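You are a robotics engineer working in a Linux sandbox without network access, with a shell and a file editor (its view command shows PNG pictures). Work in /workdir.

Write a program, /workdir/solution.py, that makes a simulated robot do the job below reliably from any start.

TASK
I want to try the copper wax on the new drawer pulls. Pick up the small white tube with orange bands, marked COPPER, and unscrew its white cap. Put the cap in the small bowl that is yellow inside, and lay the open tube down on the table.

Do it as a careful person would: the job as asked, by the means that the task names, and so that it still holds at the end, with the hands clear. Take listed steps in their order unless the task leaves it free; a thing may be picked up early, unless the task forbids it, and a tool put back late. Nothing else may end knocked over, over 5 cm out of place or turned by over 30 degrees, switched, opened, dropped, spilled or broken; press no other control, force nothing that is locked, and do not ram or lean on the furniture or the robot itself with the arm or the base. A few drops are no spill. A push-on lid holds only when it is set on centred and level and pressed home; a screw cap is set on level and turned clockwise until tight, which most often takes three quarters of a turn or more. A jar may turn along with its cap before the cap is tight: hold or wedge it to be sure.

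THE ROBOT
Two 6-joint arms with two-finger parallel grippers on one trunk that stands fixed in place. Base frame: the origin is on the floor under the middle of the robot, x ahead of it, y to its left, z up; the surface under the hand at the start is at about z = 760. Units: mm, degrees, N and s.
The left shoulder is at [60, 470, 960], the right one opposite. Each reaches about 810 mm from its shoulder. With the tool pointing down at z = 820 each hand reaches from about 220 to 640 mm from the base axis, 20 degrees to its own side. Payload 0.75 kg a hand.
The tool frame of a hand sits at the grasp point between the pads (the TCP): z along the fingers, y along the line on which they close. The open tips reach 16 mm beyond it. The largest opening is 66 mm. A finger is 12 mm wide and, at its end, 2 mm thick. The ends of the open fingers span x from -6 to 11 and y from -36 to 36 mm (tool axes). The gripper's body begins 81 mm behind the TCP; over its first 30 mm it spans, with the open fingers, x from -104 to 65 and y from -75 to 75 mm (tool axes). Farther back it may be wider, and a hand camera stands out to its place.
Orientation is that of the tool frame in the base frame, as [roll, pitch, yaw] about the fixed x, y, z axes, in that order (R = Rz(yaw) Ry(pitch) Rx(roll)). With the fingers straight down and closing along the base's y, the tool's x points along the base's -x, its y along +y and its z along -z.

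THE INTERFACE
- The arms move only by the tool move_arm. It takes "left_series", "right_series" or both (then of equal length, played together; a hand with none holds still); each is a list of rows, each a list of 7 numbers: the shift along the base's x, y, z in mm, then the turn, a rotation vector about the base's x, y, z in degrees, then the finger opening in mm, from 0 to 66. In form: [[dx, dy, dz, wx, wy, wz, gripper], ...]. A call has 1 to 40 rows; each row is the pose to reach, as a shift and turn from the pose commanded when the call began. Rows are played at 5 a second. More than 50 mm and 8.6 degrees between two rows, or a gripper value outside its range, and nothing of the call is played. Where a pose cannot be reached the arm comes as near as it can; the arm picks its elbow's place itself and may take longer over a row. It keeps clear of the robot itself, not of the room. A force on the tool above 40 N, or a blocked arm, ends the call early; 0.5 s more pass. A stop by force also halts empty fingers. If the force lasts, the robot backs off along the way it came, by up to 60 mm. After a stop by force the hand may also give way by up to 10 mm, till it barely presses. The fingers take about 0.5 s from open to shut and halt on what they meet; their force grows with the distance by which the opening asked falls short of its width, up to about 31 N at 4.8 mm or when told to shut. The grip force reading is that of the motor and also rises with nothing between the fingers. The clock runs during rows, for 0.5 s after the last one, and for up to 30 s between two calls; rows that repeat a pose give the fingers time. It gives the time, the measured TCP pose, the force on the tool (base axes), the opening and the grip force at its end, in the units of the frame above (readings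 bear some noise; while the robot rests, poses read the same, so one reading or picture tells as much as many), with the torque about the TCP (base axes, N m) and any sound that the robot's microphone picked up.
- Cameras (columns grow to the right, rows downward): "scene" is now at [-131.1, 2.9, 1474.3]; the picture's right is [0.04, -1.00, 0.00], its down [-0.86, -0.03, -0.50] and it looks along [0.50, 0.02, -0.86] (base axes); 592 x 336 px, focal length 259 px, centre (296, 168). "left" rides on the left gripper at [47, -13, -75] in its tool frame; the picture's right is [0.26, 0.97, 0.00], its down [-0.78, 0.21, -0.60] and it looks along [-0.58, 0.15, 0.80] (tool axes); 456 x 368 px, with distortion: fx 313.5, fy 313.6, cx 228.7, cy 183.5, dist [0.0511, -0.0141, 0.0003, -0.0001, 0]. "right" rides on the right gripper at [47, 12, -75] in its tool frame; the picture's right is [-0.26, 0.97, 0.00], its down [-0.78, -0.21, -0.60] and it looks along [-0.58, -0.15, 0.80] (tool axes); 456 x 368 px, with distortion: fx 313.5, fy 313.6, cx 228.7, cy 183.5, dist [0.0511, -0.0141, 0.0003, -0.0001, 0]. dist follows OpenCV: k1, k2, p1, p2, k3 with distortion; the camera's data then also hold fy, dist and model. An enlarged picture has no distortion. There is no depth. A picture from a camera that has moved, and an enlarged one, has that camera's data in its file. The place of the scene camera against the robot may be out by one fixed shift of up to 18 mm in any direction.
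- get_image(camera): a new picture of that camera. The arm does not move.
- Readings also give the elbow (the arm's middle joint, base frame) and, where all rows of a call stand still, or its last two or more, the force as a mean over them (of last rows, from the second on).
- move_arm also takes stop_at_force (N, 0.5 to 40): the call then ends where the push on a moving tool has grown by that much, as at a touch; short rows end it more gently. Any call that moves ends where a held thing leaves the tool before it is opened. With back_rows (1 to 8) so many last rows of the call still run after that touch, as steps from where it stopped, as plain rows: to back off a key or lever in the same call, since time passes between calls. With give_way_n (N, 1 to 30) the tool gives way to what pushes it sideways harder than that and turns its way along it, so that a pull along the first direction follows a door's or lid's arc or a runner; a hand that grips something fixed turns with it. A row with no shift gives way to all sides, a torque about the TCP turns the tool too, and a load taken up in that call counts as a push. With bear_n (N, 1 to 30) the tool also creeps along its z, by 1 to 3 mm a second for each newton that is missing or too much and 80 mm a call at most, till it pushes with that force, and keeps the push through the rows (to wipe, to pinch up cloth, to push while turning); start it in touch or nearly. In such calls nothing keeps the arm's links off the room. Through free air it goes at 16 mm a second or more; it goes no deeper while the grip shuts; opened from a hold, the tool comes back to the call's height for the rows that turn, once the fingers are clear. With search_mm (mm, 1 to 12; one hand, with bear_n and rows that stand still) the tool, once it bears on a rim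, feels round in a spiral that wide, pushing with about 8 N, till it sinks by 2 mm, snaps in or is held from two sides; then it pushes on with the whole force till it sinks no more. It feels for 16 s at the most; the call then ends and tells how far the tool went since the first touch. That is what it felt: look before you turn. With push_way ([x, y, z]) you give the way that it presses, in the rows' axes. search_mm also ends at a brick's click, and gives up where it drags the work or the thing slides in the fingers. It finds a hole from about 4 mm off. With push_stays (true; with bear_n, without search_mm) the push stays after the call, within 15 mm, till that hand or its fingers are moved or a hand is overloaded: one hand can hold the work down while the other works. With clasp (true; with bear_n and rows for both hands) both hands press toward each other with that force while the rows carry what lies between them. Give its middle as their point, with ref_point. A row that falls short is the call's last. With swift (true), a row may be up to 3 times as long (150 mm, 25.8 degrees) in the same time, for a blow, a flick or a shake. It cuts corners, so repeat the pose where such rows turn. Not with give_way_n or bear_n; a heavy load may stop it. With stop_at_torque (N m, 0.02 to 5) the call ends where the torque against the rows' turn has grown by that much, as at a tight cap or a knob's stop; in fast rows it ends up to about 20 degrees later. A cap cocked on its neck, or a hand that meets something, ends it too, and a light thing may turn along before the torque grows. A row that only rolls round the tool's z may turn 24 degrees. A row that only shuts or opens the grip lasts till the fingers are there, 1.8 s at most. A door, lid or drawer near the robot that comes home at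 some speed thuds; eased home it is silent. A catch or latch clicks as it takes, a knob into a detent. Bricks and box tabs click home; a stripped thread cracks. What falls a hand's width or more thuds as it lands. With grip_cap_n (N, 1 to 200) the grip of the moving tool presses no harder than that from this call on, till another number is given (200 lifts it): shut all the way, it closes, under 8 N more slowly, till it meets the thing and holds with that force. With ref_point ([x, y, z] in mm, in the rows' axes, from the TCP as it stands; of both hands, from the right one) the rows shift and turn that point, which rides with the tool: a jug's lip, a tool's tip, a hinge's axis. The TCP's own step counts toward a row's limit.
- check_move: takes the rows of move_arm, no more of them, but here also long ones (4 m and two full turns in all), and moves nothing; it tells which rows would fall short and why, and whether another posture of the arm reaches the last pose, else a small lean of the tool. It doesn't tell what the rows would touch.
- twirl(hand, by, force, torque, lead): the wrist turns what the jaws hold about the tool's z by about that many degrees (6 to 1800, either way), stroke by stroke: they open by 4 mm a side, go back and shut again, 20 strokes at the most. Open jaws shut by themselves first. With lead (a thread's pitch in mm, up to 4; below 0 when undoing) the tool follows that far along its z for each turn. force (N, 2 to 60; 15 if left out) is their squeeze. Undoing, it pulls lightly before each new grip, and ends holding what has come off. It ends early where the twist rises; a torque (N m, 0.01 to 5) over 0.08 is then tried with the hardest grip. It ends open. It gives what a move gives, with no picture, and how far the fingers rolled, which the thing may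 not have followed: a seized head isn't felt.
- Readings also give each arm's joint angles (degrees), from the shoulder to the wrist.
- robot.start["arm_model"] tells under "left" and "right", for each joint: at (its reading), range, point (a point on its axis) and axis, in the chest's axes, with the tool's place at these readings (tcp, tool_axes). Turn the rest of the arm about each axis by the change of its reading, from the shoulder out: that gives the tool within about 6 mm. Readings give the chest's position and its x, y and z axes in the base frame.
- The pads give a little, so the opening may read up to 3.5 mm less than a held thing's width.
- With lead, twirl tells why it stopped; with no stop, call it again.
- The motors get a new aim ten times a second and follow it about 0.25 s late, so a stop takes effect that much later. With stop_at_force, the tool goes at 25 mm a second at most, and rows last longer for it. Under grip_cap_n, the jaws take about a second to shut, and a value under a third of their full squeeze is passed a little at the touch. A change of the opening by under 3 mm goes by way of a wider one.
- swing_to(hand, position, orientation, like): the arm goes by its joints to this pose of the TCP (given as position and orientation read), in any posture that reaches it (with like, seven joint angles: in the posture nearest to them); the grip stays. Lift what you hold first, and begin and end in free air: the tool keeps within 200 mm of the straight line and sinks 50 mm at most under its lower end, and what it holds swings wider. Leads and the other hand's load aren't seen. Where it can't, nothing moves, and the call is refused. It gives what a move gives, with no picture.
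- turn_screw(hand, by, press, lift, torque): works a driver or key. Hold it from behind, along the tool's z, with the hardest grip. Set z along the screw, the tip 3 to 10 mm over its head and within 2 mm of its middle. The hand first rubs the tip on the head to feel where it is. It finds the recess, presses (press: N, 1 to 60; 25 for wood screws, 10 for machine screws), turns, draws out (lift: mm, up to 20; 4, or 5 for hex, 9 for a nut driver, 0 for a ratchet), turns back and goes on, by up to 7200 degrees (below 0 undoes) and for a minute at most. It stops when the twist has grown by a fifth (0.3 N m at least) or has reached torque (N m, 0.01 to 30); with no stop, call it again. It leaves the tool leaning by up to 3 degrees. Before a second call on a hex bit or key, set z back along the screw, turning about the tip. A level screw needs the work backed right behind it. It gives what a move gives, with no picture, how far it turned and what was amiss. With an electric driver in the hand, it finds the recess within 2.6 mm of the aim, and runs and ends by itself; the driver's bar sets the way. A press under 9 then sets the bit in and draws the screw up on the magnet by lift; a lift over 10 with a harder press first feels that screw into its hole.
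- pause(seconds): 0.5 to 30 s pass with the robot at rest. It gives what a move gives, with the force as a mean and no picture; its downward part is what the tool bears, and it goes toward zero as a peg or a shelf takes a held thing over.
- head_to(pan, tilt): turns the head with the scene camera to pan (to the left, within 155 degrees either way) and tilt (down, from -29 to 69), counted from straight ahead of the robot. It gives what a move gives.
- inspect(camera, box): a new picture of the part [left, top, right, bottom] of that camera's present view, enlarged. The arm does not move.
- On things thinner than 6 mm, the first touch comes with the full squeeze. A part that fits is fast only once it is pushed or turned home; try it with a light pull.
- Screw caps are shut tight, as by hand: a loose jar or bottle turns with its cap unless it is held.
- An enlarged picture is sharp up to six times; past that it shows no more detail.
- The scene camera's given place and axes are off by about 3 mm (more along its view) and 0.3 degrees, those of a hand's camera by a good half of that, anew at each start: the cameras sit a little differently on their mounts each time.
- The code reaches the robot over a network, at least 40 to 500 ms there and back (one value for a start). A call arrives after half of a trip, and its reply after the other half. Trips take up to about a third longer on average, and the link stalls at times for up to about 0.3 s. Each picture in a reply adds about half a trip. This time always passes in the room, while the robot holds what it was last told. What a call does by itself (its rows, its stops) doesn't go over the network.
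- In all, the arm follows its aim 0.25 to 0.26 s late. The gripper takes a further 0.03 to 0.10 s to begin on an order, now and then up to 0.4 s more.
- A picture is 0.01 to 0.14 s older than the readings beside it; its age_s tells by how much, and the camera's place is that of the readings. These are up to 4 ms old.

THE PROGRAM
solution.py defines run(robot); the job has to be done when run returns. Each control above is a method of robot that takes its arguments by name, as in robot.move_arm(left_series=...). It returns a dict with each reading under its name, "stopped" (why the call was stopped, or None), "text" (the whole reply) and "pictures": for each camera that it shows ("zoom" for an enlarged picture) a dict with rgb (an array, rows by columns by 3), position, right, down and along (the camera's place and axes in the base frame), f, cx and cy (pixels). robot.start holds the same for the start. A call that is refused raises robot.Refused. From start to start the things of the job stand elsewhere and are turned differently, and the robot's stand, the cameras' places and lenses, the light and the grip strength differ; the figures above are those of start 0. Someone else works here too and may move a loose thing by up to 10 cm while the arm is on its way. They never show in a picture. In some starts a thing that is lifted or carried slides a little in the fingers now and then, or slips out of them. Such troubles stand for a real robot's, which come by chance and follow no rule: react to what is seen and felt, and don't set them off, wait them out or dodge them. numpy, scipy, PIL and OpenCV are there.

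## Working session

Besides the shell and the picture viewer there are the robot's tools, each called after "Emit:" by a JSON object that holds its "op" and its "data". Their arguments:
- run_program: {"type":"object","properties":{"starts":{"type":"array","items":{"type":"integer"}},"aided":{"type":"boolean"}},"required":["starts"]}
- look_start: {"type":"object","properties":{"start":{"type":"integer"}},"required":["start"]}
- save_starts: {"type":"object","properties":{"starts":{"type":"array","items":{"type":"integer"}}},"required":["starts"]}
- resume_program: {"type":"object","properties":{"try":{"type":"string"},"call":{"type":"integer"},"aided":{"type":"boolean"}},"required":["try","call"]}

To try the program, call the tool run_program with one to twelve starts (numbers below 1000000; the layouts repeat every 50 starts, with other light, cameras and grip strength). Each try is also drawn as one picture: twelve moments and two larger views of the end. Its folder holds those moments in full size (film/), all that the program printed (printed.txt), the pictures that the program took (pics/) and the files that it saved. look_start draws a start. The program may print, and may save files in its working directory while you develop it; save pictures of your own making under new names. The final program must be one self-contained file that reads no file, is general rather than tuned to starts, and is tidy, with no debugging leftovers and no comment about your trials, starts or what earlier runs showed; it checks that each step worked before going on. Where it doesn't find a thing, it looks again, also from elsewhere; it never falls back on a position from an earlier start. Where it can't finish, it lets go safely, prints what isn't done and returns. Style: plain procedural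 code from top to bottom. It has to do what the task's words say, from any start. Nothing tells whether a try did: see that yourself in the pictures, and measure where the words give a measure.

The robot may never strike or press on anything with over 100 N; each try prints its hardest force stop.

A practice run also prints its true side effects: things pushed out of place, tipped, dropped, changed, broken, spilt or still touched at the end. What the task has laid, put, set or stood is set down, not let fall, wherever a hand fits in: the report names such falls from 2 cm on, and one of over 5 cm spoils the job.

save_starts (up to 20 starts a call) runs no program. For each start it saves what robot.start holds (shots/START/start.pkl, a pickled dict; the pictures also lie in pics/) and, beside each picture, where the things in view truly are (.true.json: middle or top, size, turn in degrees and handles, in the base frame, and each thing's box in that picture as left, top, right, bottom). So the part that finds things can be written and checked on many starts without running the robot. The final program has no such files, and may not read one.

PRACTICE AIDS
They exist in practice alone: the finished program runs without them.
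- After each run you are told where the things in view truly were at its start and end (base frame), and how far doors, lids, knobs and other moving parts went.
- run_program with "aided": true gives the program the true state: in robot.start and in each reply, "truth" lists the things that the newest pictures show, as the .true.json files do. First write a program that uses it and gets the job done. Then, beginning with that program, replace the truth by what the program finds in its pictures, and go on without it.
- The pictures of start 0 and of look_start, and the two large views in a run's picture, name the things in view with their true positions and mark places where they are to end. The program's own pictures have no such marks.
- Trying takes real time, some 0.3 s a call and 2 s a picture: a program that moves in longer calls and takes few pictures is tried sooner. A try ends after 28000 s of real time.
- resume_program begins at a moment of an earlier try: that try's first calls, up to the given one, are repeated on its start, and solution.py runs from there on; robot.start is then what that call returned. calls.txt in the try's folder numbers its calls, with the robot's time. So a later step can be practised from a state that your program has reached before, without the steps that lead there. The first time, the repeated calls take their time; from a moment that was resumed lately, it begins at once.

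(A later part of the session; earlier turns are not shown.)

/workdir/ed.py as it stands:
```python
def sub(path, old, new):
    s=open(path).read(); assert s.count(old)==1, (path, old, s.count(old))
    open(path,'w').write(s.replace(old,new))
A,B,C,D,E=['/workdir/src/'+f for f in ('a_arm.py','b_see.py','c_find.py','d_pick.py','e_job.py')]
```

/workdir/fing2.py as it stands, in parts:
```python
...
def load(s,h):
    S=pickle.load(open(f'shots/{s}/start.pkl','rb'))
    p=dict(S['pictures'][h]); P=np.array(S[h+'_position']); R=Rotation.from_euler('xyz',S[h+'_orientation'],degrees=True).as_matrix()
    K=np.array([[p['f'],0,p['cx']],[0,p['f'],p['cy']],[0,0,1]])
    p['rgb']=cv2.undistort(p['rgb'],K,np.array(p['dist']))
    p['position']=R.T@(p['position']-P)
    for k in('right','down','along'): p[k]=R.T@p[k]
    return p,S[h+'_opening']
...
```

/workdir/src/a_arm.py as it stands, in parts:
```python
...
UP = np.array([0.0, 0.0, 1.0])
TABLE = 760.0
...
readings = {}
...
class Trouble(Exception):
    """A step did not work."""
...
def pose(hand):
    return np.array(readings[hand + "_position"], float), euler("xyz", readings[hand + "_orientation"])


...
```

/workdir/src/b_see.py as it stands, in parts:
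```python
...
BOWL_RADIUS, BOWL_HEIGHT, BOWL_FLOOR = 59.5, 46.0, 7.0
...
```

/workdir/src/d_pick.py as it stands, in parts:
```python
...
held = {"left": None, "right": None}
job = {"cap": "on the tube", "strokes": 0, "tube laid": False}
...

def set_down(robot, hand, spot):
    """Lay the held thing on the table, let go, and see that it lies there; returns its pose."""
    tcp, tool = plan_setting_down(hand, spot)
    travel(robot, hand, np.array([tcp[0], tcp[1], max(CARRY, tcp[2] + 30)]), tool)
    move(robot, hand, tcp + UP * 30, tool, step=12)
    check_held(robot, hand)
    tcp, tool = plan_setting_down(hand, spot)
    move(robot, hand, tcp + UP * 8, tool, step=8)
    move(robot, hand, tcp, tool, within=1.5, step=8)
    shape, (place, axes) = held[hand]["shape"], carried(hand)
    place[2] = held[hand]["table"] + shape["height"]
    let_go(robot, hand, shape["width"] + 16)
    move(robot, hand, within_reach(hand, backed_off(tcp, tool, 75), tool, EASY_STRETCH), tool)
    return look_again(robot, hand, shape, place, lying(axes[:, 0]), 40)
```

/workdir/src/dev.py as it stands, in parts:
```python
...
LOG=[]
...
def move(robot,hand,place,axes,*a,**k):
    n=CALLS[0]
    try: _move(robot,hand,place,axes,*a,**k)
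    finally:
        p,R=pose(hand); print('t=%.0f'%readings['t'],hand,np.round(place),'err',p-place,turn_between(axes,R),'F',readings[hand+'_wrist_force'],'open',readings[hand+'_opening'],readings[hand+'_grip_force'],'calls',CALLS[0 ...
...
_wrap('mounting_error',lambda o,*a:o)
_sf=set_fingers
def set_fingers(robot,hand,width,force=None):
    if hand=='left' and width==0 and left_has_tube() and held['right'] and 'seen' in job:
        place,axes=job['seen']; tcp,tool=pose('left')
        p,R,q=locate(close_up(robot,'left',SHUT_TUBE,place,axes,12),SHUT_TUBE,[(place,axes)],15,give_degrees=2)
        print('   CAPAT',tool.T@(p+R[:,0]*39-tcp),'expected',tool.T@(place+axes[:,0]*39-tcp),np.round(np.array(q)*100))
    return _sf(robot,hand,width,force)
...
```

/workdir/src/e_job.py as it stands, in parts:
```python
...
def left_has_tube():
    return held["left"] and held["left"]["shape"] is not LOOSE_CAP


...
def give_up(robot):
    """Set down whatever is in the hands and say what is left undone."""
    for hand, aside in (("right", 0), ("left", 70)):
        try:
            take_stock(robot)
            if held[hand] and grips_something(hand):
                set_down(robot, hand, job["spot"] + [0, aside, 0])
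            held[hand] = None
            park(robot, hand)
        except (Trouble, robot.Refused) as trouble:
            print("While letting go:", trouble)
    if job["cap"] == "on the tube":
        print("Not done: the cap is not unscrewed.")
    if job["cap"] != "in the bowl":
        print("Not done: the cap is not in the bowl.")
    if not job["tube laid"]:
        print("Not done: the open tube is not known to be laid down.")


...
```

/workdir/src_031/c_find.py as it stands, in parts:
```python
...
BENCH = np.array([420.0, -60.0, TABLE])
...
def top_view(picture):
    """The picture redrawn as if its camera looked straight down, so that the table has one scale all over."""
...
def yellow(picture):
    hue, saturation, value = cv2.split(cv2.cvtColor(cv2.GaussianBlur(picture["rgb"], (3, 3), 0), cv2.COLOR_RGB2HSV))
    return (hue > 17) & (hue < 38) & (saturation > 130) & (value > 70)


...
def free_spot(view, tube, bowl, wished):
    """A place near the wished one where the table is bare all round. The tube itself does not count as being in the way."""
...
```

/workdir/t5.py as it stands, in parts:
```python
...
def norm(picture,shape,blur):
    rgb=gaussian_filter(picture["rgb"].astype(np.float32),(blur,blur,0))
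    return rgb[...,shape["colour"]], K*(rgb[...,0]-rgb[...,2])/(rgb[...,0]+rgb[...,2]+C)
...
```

View /workdir/runs/033_start6/film.png

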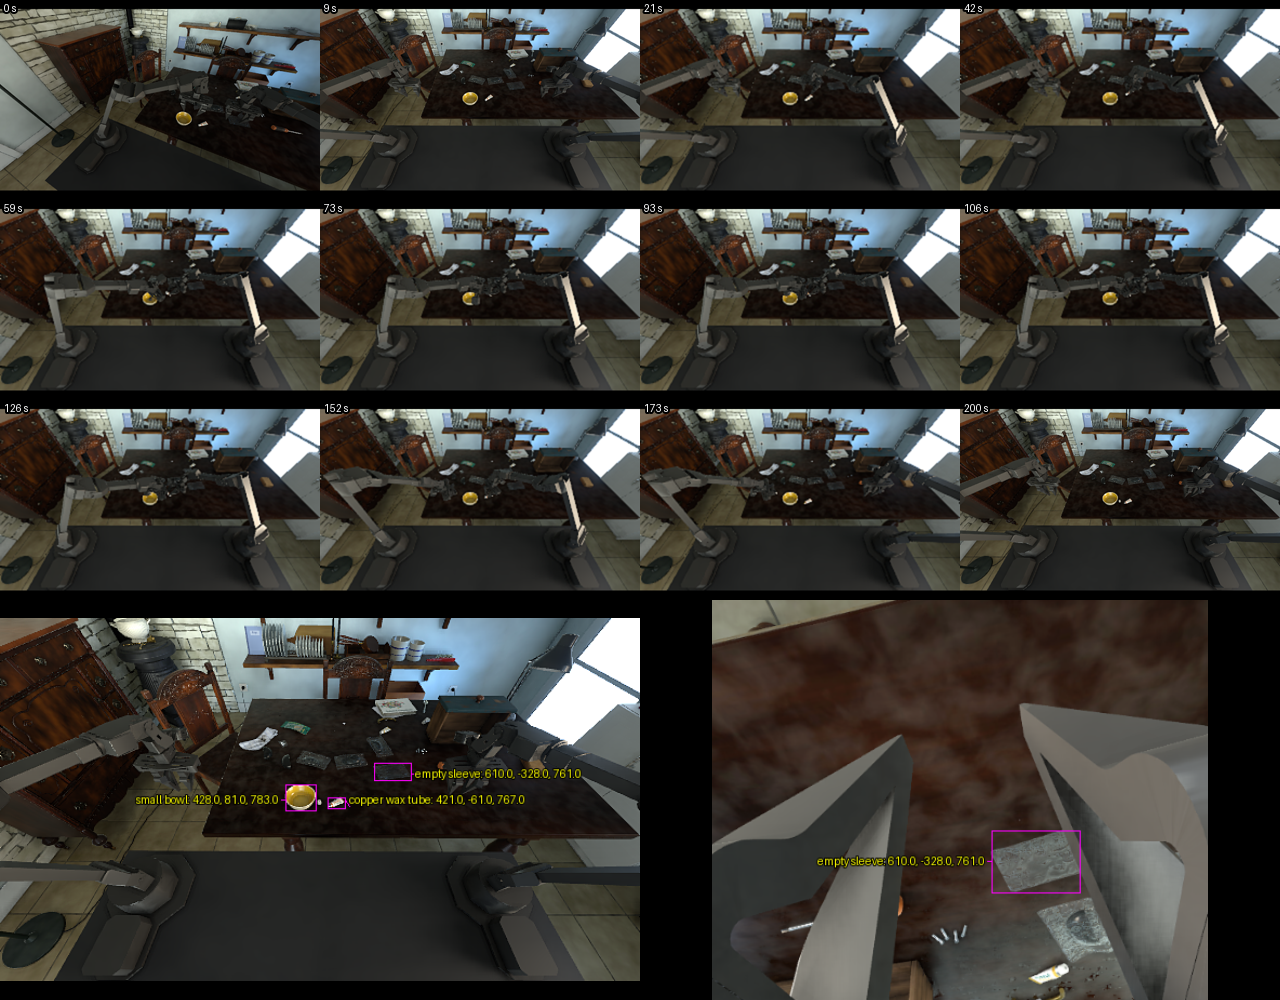

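```bash
cd /workdir && python3 - <<'EOF'
from ed import *
sub(D,'''def set_down(robot, hand, spot):''','''def check_spot(robot, hand, spot):
    """Make sure that the bowl has not come to stand where something is to be set down; if it has, choose another place."""
    view = top_view(robot.get_image(camera=hand)["pictures"][hand])
    for bowl in blobs(view, yellow(view), 30.0, 2500, np.inf):
        if np.linalg.norm((bowl - spot)[:2]) < BOWL_RADIUS + 25:
            job["bowl"] = bowl
            job["spot"] = free_spot(job["view"], job["tube"], bowl, BENCH)
            raise Trouble("the bowl is in the way")


def set_down(robot, hand, spot):''')
sub(D,'''    move(robot, hand, tcp + UP * 30, tool, step=12)
''','''    check_spot(robot, hand, spot)
    move(robot, hand, tcp + UP * 30, tool, step=12)
''')
sub(E,'(("right", 0), ("left", 70))','(("right", 0), ("left", 65))')
sub(E,'job["spot"] + [0, aside, 0]','job["spot"] - [aside, 0, 0]')
EOF
cat >> src/dev.py <<'EOF'
_bl=blobs
def blobs(view,mask,h,a,b):
    out=_bl(view,mask,h,a,b)
    if a==2500:
        st=cv2.connectedComponentsWithStats(mask.astype(np.uint8))[2]; print('   SPOT',[np.round(o) for o in out],np.sort(st[1:,4])[::-1][:3]*1.56); LOG.append(dict(pic=view,shape=None,spots=[],t=readings.get('t')))
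    return out
EOF
cat > src/t_spot.py <<'EOF'

_sd=set_down
SEEN={}
def set_down(robot,hand,spot):
    key=(hand,job['cap'])
    if key not in SEEN:
        SEEN[key]=1; off=[(0,-50),(30,-70),(-20,-20)][len(SEEN)%3]
        spot=np.array([job['bowl'][0]+off[0],job['bowl'][1]+off[1],TABLE]); print('TEST: aiming at the bowl',key,spot,job['bowl']); job['bowl']=job['bowl']+[0,90,0]
    return _sd(robot,hand,spot)
EOF
./mk.sh src/dev.py src/t_spot.py
```

```text
1211 solution.py
```

Emit:
{"op": "run_program", "data": {"starts": [101,106,127]}}

```text
start 101: the program ran to its end; ended at 619 s after 411 calls; force stops 0; side effects: none; picture: runs/034_start101/film.png
truly, at the start (base frame, mm): copper wax tube middle [512.0, -73.0, 767.0], turned -135.0 degrees; small bowl middle [405.0, 72.0, 783.0], turned -12.0 degrees; empty sleeve middle [660.0, -328.0, 761.0]; pull sleeve middle [727.0, 32.0, 770.0]; wrapped cup pull middle [730.0, 43.0, 772.0], turned -110.0 degrees; cup pull middle [719.0, 168.0, 771.0], turned 10.0 degrees
truly, at the end (base frame, mm): copper wax tube middle [410.0, 50.0, 781.0], turned -93.0 degrees; small bowl middle [402.0, 54.0, 783.0], turned -6.0 degrees; empty sleeve middle [660.0, -328.0, 761.0]
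TEST: aiming at the bowl ('right', 'on the tube') [434.7   7.7 760. ] [404.7  77.7 806. ] x1
Trouble: the right hand does not see the tube where it should be x2
Trouble: the tube was not found x3
Trouble: the right hand does not see the tube where it should be x1
Trouble: the tube was not found x2
Not done: the cap is not unscrewed. x1
Not done: the cap is not in the bowl. x1
Not done: the open tube is not known to be laid down. x1

start 106: the program ran to its end; ended at 219 s after 147 calls; force stops 0; side effects: none; picture: runs/034_start106/film.png
truly, at the start (base frame, mm): copper wax tube middle [462.0, -73.0, 767.0], turned -135.0 degrees; small bowl middle [428.0, 81.0, 783.0], turned -54.0 degrees; tube cap middle [435.0, -47.0, 772.0], turned -135.0 degrees; cup pull middle [670.0, 168.0, 771.0], turned 10.0 degrees; wrapped cup pull middle [680.0, 43.0, 772.0], turned -110.0 degrees; pull sleeve middle [677.0, 32.0, 770.0]; empty sleeve middle [610.0, -328.0, 761.0]; cup pull middle [736.0, 259.0, 771.0], turned -168.0 degrees; pull sleeve middle [669.0, -143.0, 770.0]; wrapped cup pull middle [672.0, -154.0, 772.0], turned 100.0 degrees
truly, at the end (base frame, mm): copper wax tube middle [420.0, -75.0, 767.0], turned 160.0 degrees; small bowl middle [428.0, 81.0, 783.0], turned -54.0 degrees; empty sleeve middle [610.0, -328.0, 761.0]
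TEST: aiming at the bowl ('right', 'in the bowl') [457.1   9.9 760. ] [427.1  79.9 806.9] x1
Trouble: the bowl is in the way x1
Done: the cap is in the bowl and the open tube lies on the table. x1

start 127: the program ran to its end; ended at 198 s after 139 calls; force stops 0; side effects: none; picture: runs/034_start127/film.png
truly, at the start (base frame, mm): copper wax tube middle [412.0, -73.0, 767.0], turned -135.0 degrees; small bowl middle [417.0, 94.0, 783.0], turned 62.0 degrees; tube cap middle [385.0, -47.0, 772.0], turned -135.0 degrees; empty sleeve middle [560.0, -328.0, 761.0]; wrapped cup pull middle [630.0, 43.0, 772.0], turned -110.0 degrees; pull sleeve middle [627.0, 32.0, 770.0]; cup pull middle [619.0, 168.0, 771.0], turned 10.0 degrees; wrapped cup pull middle [622.0, -154.0, 772.0], turned 100.0 degrees; pull sleeve middle [620.0, -143.0, 770.0]; machine screw middle [697.0, -481.0, 763.0], turned -20.0 degrees; pull sleeve middle [733.0, -300.0, 770.0]; machine screw middle [698.0, -514.0, 763.0], turned 8.0 degrees; machine screw middle [710.0, -497.0, 763.0], turned -6.0 degrees; wrapped cup pull middle [744.0, -296.0, 772.0], turned -165.0 degrees; cross screwdriver middle [600.0, -650.0, 775.0], turned -80.0 degrees; machine screw middle [709.0, -528.0, 763.0], turned 22.0 degrees
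truly, at the end (base frame, mm): copper wax tube middle [430.0, -73.0, 767.0], turned 152.0 degrees; small bowl middle [417.0, 94.0, 783.0], turned 62.0 degrees; empty sleeve middle [560.0, -328.0, 761.0]; cross screwdriver middle [600.0, -650.0, 775.0], turned -80.0 degrees
TEST: aiming at the bowl ('right', 'in the bowl') [447.7  16.2 760. ] [417.7  86.2 806.9] x1
Trouble: the bowl is in the way x1
Done: the cap is in the bowl and the open tube lies on the table. x1
```

```bash
cd /workdir && grep -H -E "SPOT|inbowl" runs/034_*/trace.txt | cut -c1-170; python3 - <<'EOF'
import pickle,glob,cv2,numpy as np
ims=[]
for d in sorted(glob.glob('runs/034_*')):
    L=pickle.load(open(d+'/log.pkl','rb'))
    for e in L:
        if 'spots' in e: ims.append(cv2.putText(e['pic']['rgb'].copy(),d[-8:],(10,30),0,0.8,(0,255,0),2))
while len(ims)%3: ims.append(ims[0]*0)
cv2.imwrite('pics/m.png',np.vstack([np.hstack(ims[i:i+3]) for i in range(0,len(ims),3)])[:,:,::-1])
EOF
```

```text
runs/034_start101/trace.txt:   SPOT [] [1881.4]
runs/034_start106/trace.txt:  inbowl 36 True
runs/034_start106/trace.txt:   SPOT [array([414.,  68., 790.])] [8634.6    4.7]
runs/034_start106/trace.txt:   SPOT [] []
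runs/034_start127/trace.txt:  inbowl 33 True
runs/034_start127/trace.txt:   SPOT [array([403.,  78., 790.])] [7355.4]
runs/034_start127/trace.txt:   SPOT [] []
```

View /workdir/pics/m.png

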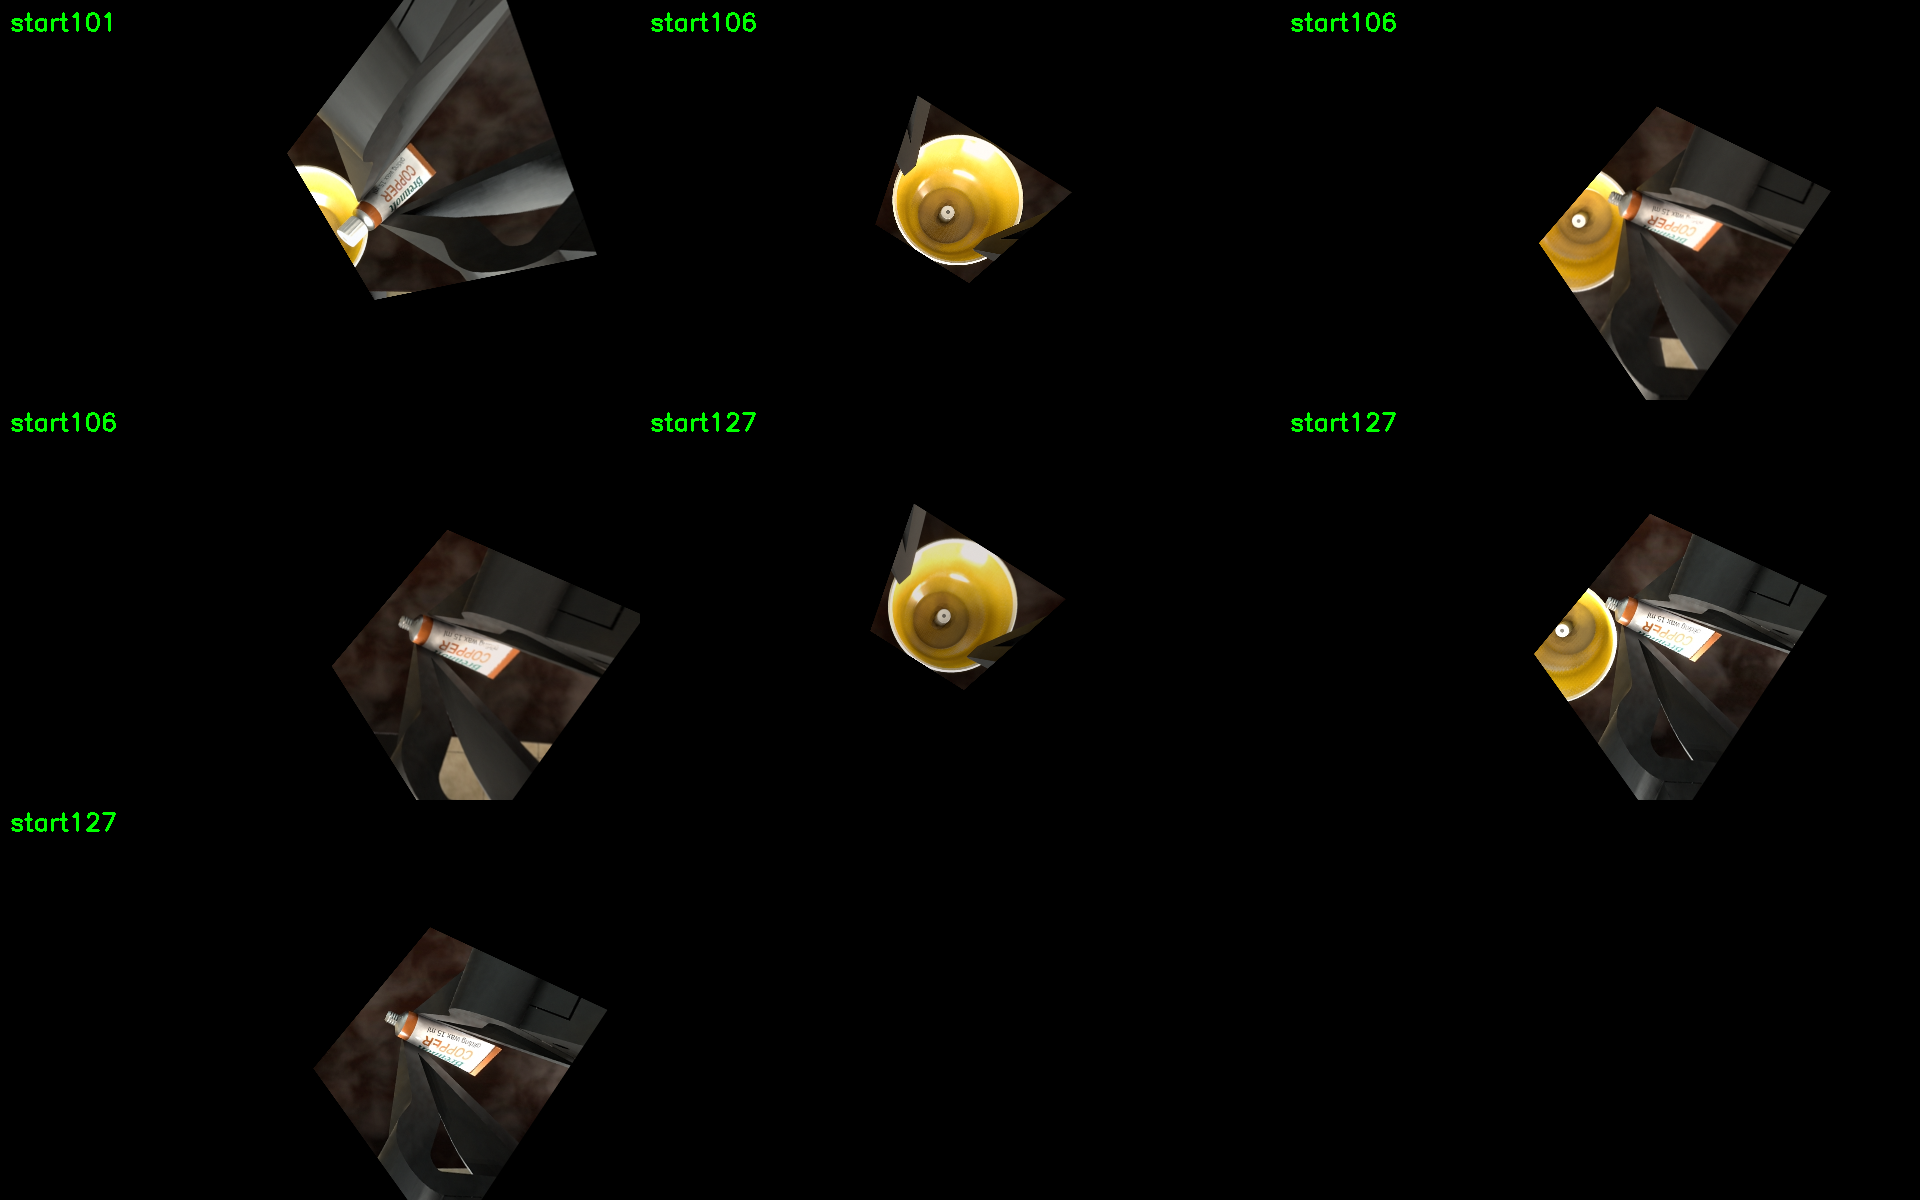

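```bash
cd /workdir && sed -i 's/30.0, 2500, np.inf/30.0, 900, np.inf/' src/d_pick.py && sed -i 's/if a==2500:/if a==900:/' src/dev.py && ./mk.sh src/dev.py src/t_spot.py
```

```text
1211 solution.py
```

Emit:
{"op": "run_program", "data": {"starts": [101,105,135]}}

```text
start 101: the program ran to its end; ended at 213 s after 157 calls; force stops 0; side effects: none; picture: runs/035_start101/film.png
truly, at the start (base frame, mm): copper wax tube middle [512.0, -73.0, 767.0], turned -135.0 degrees; small bowl middle [405.0, 72.0, 783.0], turned -12.0 degrees; empty sleeve middle [660.0, -328.0, 761.0]; pull sleeve middle [727.0, 32.0, 770.0]; wrapped cup pull middle [730.0, 43.0, 772.0], turned -110.0 degrees; cup pull middle [719.0, 168.0, 771.0], turned 10.0 degrees
truly, at the end (base frame, mm): copper wax tube middle [411.0, -64.0, 767.0], turned -149.0 degrees; small bowl middle [405.0, 72.0, 783.0], turned -12.0 degrees; empty sleeve middle [660.0, -328.0, 761.0]
TEST: aiming at the bowl ('right', 'on the tube') [434.7   7.9 760. ] [404.7  77.9 806. ] x1
Trouble: the bowl is in the way x1
TEST: aiming at the bowl ('right', 'in the bowl') [385.4  51.9 760. ] [405.4  71.9 806.2] x1
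Trouble: the bowl is in the way x1
Done: the cap is in the bowl and the open tube lies on the table. x1

start 105: the program ran to its end; ended at 255 s after 181 calls; force stops 0; side effects: none; picture: runs/035_start105/film.png
truly, at the start (base frame, mm): copper wax tube middle [462.0, -23.0, 767.0], turned -135.0 degrees; small bowl middle [461.0, 113.0, 783.0], turned 177.0 degrees; tube cap middle [435.0, 3.0, 772.0], turned -135.0 degrees; empty sleeve middle [610.0, -278.0, 761.0]; pull sleeve middle [670.0, -93.0, 770.0]; wrapped cup pull middle [672.0, -104.0, 772.0], turned 100.0 degrees
truly, at the end (base frame, mm): copper wax tube middle [423.0, -61.0, 767.0], turned 151.0 degrees; small bowl middle [461.0, 113.0, 783.0], turned 177.0 degrees; empty sleeve middle [610.0, -278.0, 761.0]
TEST: aiming at the bowl ('left', 'on the tube') [497.5  46.9 760. ] [467.5 116.9 806. ] x1
Trouble: the bowl is in the way x1
TEST: aiming at the bowl ('right', 'in the bowl') [441.8  94.  760. ] [461.8 114.  806.4] x1
Trouble: the bowl is in the way x1
Done: the cap is in the bowl and the open tube lies on the table. x1

start 135: the program ran to its end; ended at 460 s after 306 calls; force stops 0; side effects: none; picture: runs/035_start135/film.png
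truly, at the start (base frame, mm): copper wax tube middle [462.0, -23.0, 767.0], turned -135.0 degrees; small bowl middle [432.0, 113.0, 783.0], turned 63.0 degrees; tube cap middle [435.0, 3.0, 772.0], turned -135.0 degrees; empty sleeve middle [610.0, -278.0, 761.0]; pull sleeve middle [670.0, -93.0, 770.0]; wrapped cup pull middle [672.0, -104.0, 772.0], turned 100.0 degrees; pull sleeve middle [677.0, 82.0, 770.0]; wrapped cup pull middle [680.0, 93.0, 772.0], turned -110.0 degrees; cup pull middle [670.0, 218.0, 771.0], turned 10.0 degrees
truly, at the end (base frame, mm): copper wax tube middle [422.0, -62.0, 767.0], turned -46.0 degrees; small bowl middle [410.0, 173.0, 783.0], turned 63.0 degrees; empty sleeve middle [610.0, -278.0, 761.0]
TEST: aiming at the bowl ('left', 'on the tube') [462.5  59.9 760. ] [432.5 129.9 806. ] x1
Trouble: the right hand does not see the tube where it should be x1
Trouble: the left hand was stopped: stopped in row 11 (left hand): the held thing left the tool x1
Trouble: the right hand was stopped: stopped in row 8 (right hand): the held thing left the tool x1
TEST: aiming at the bowl ('right', 'in the bowl') [389.8 152.5 760. ] [409.8 172.5 806.6] x1
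Trouble: the bowl is in the way x1
Done: the cap is in the bowl and the open tube lies on the table. x1
```

```bash
cd /workdir && grep -H -E "SPOT|inbowl" runs/035_*/trace.txt | cut -c1-170; cat > spotv.py <<'EOF'
import pickle,glob,cv2,numpy as np,sys
ims=[]
for d in sorted(glob.glob(f'runs/{sys.argv[1]}*')):
    L=pickle.load(open(d+'/log.pkl','rb'))
    for e in L:
        if 'spots' in e: ims.append(cv2.putText(e['pic']['rgb'][:,60:540].copy(),d[-8:],(10,30),0,0.8,(0,255,0),2))
while len(ims)%4: ims.append(ims[0]*0)
cv2.imwrite('pics/m.png',np.vstack([np.hstack(ims[i:i+4]) for i in range(0,len(ims),4)])[:,:,::-1])
EOF
python3 spotv.py 035; ls runs/035_start135 runs/035_start135/film
```

```text
runs/035_start101/trace.txt:   SPOT [array([419.,  36., 790.])] [2073.2]
runs/035_start101/trace.txt:  inbowl 39 True
runs/035_start101/trace.txt:   SPOT [array([412.,  86., 790.])] [5731.4   25. ]
runs/035_start101/trace.txt:   SPOT [] [65.5  9.4  1.6]
runs/035_start105/trace.txt:   SPOT [array([487.,  72., 790.])] [1820.5   42.1    1.6]
runs/035_start105/trace.txt:   SPOT [] [10.9]
runs/035_start105/trace.txt:  inbowl 48 True
runs/035_start105/trace.txt:   SPOT [array([458., 148., 790.])] [3637.9  266.8   70.2]
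runs/035_start105/trace.txt:   SPOT [] []
runs/035_start135/trace.txt:   SPOT [] []
runs/035_start135/trace.txt:   SPOT [] []
runs/035_start135/trace.txt:  inbowl 71 True
runs/035_start135/trace.txt:   SPOT [array([406., 185., 790.])] [12983.9]
runs/035_start135/trace.txt:   SPOT [] []
runs/035_start135:
calls.txt
film
film.png
log.pkl
pics
printed.txt
solution.py
trace.txt

runs/035_start135/film:
00_0s.png
01_14s.png
02_41s.png
03_78s.png
04_97s.png
05_128s.png
06_154s.png
07_192s.png
08_246s.png
09_341s.png
10_401s.png
11_460s.png
```

View /workdir/pics/m.png

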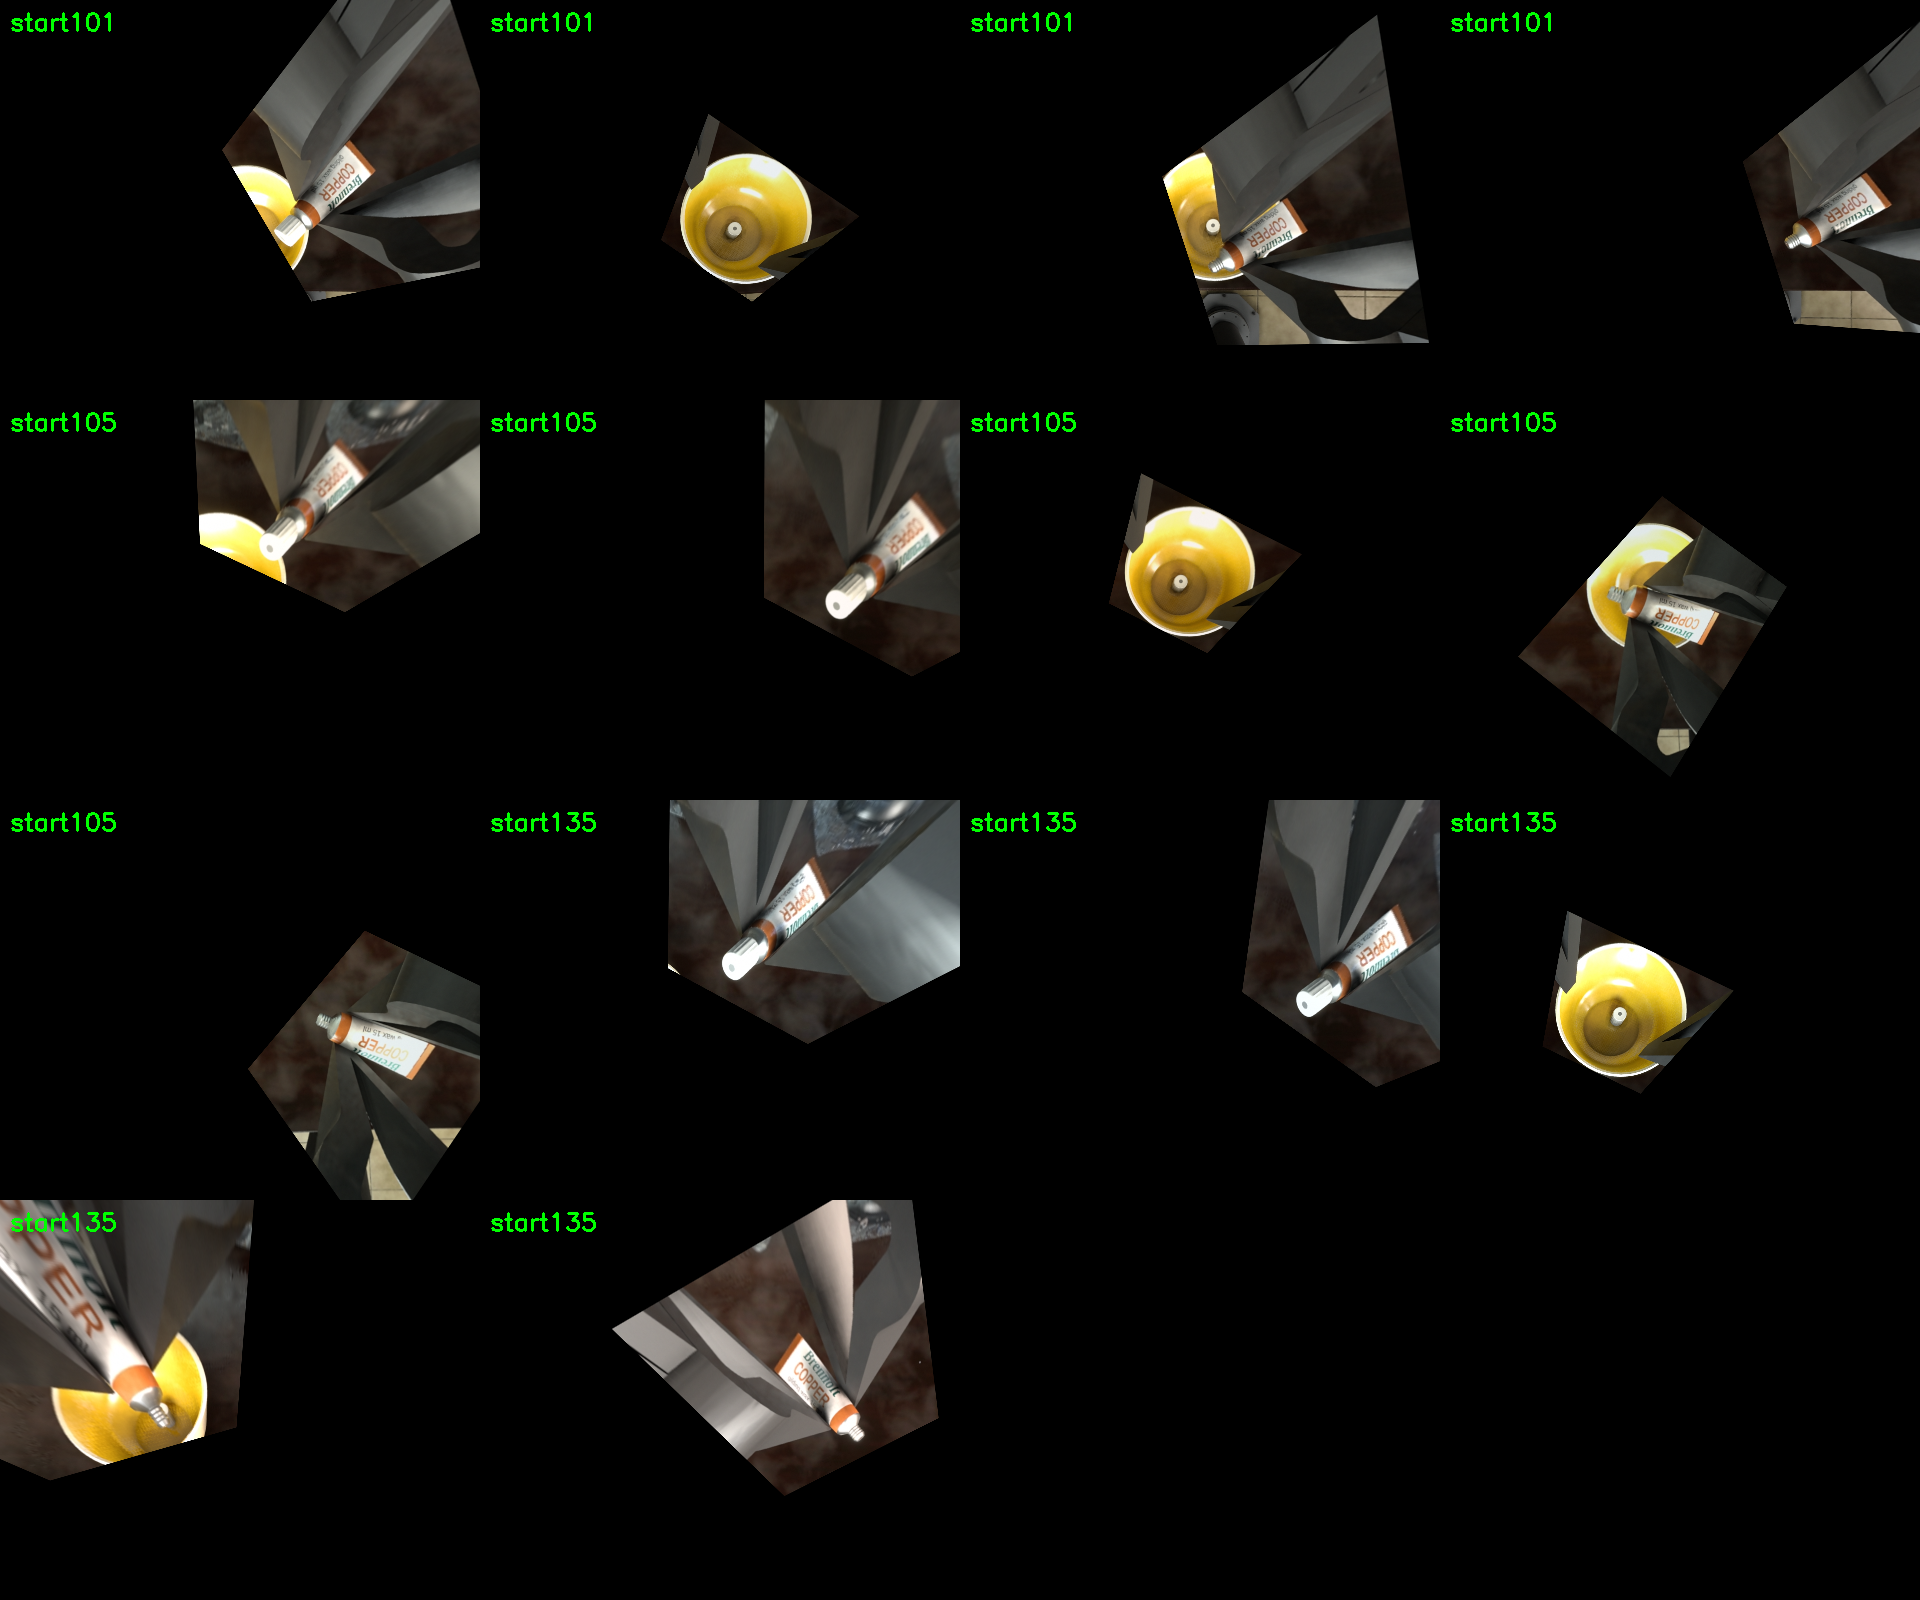

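```bash
cd /workdir && python3 - <<'EOF'
from ed import *
sub(E,'(("right", 0), ("left", 65))','(("right", 0), ("left", 45))')
sub(E,'job["spot"] - [aside, 0, 0]','job["spot"] + [aside, aside, 0]')
s=open('src/dev.py').read()
i=s.index('_sf=set_fingers'); j=s.index('_bl=blobs')
s=s[:i]+'''_sf=set_fingers
def set_fingers(robot,hand,width,force=None):
    if hand=='left' and width==0 and left_has_tube() and held['right']:
        p,R,q=LOG[-1]['out']; tcp,tool=pose('left'); print('   CAPAT',tool.T@(p+R[:,0]*39-tcp),np.round(np.array(q)*100))
    return _sf(robot,hand,width,force)
'''+s[j:]
open('src/dev.py','w').write(s)
EOF
./mk.sh src/dev.py; grep -h -A1 "left hand): the held thing" runs/0[23]*/trace.txt | grep STOCK | awk '{$1=$2=$3="";print}' | sort | uniq -c; cp -r src src_035
```

```text
1197 solution.py
      1    off {'left': 'cap', 'right': None}
      2    on the tube {'left': 'tube', 'right': None}
```

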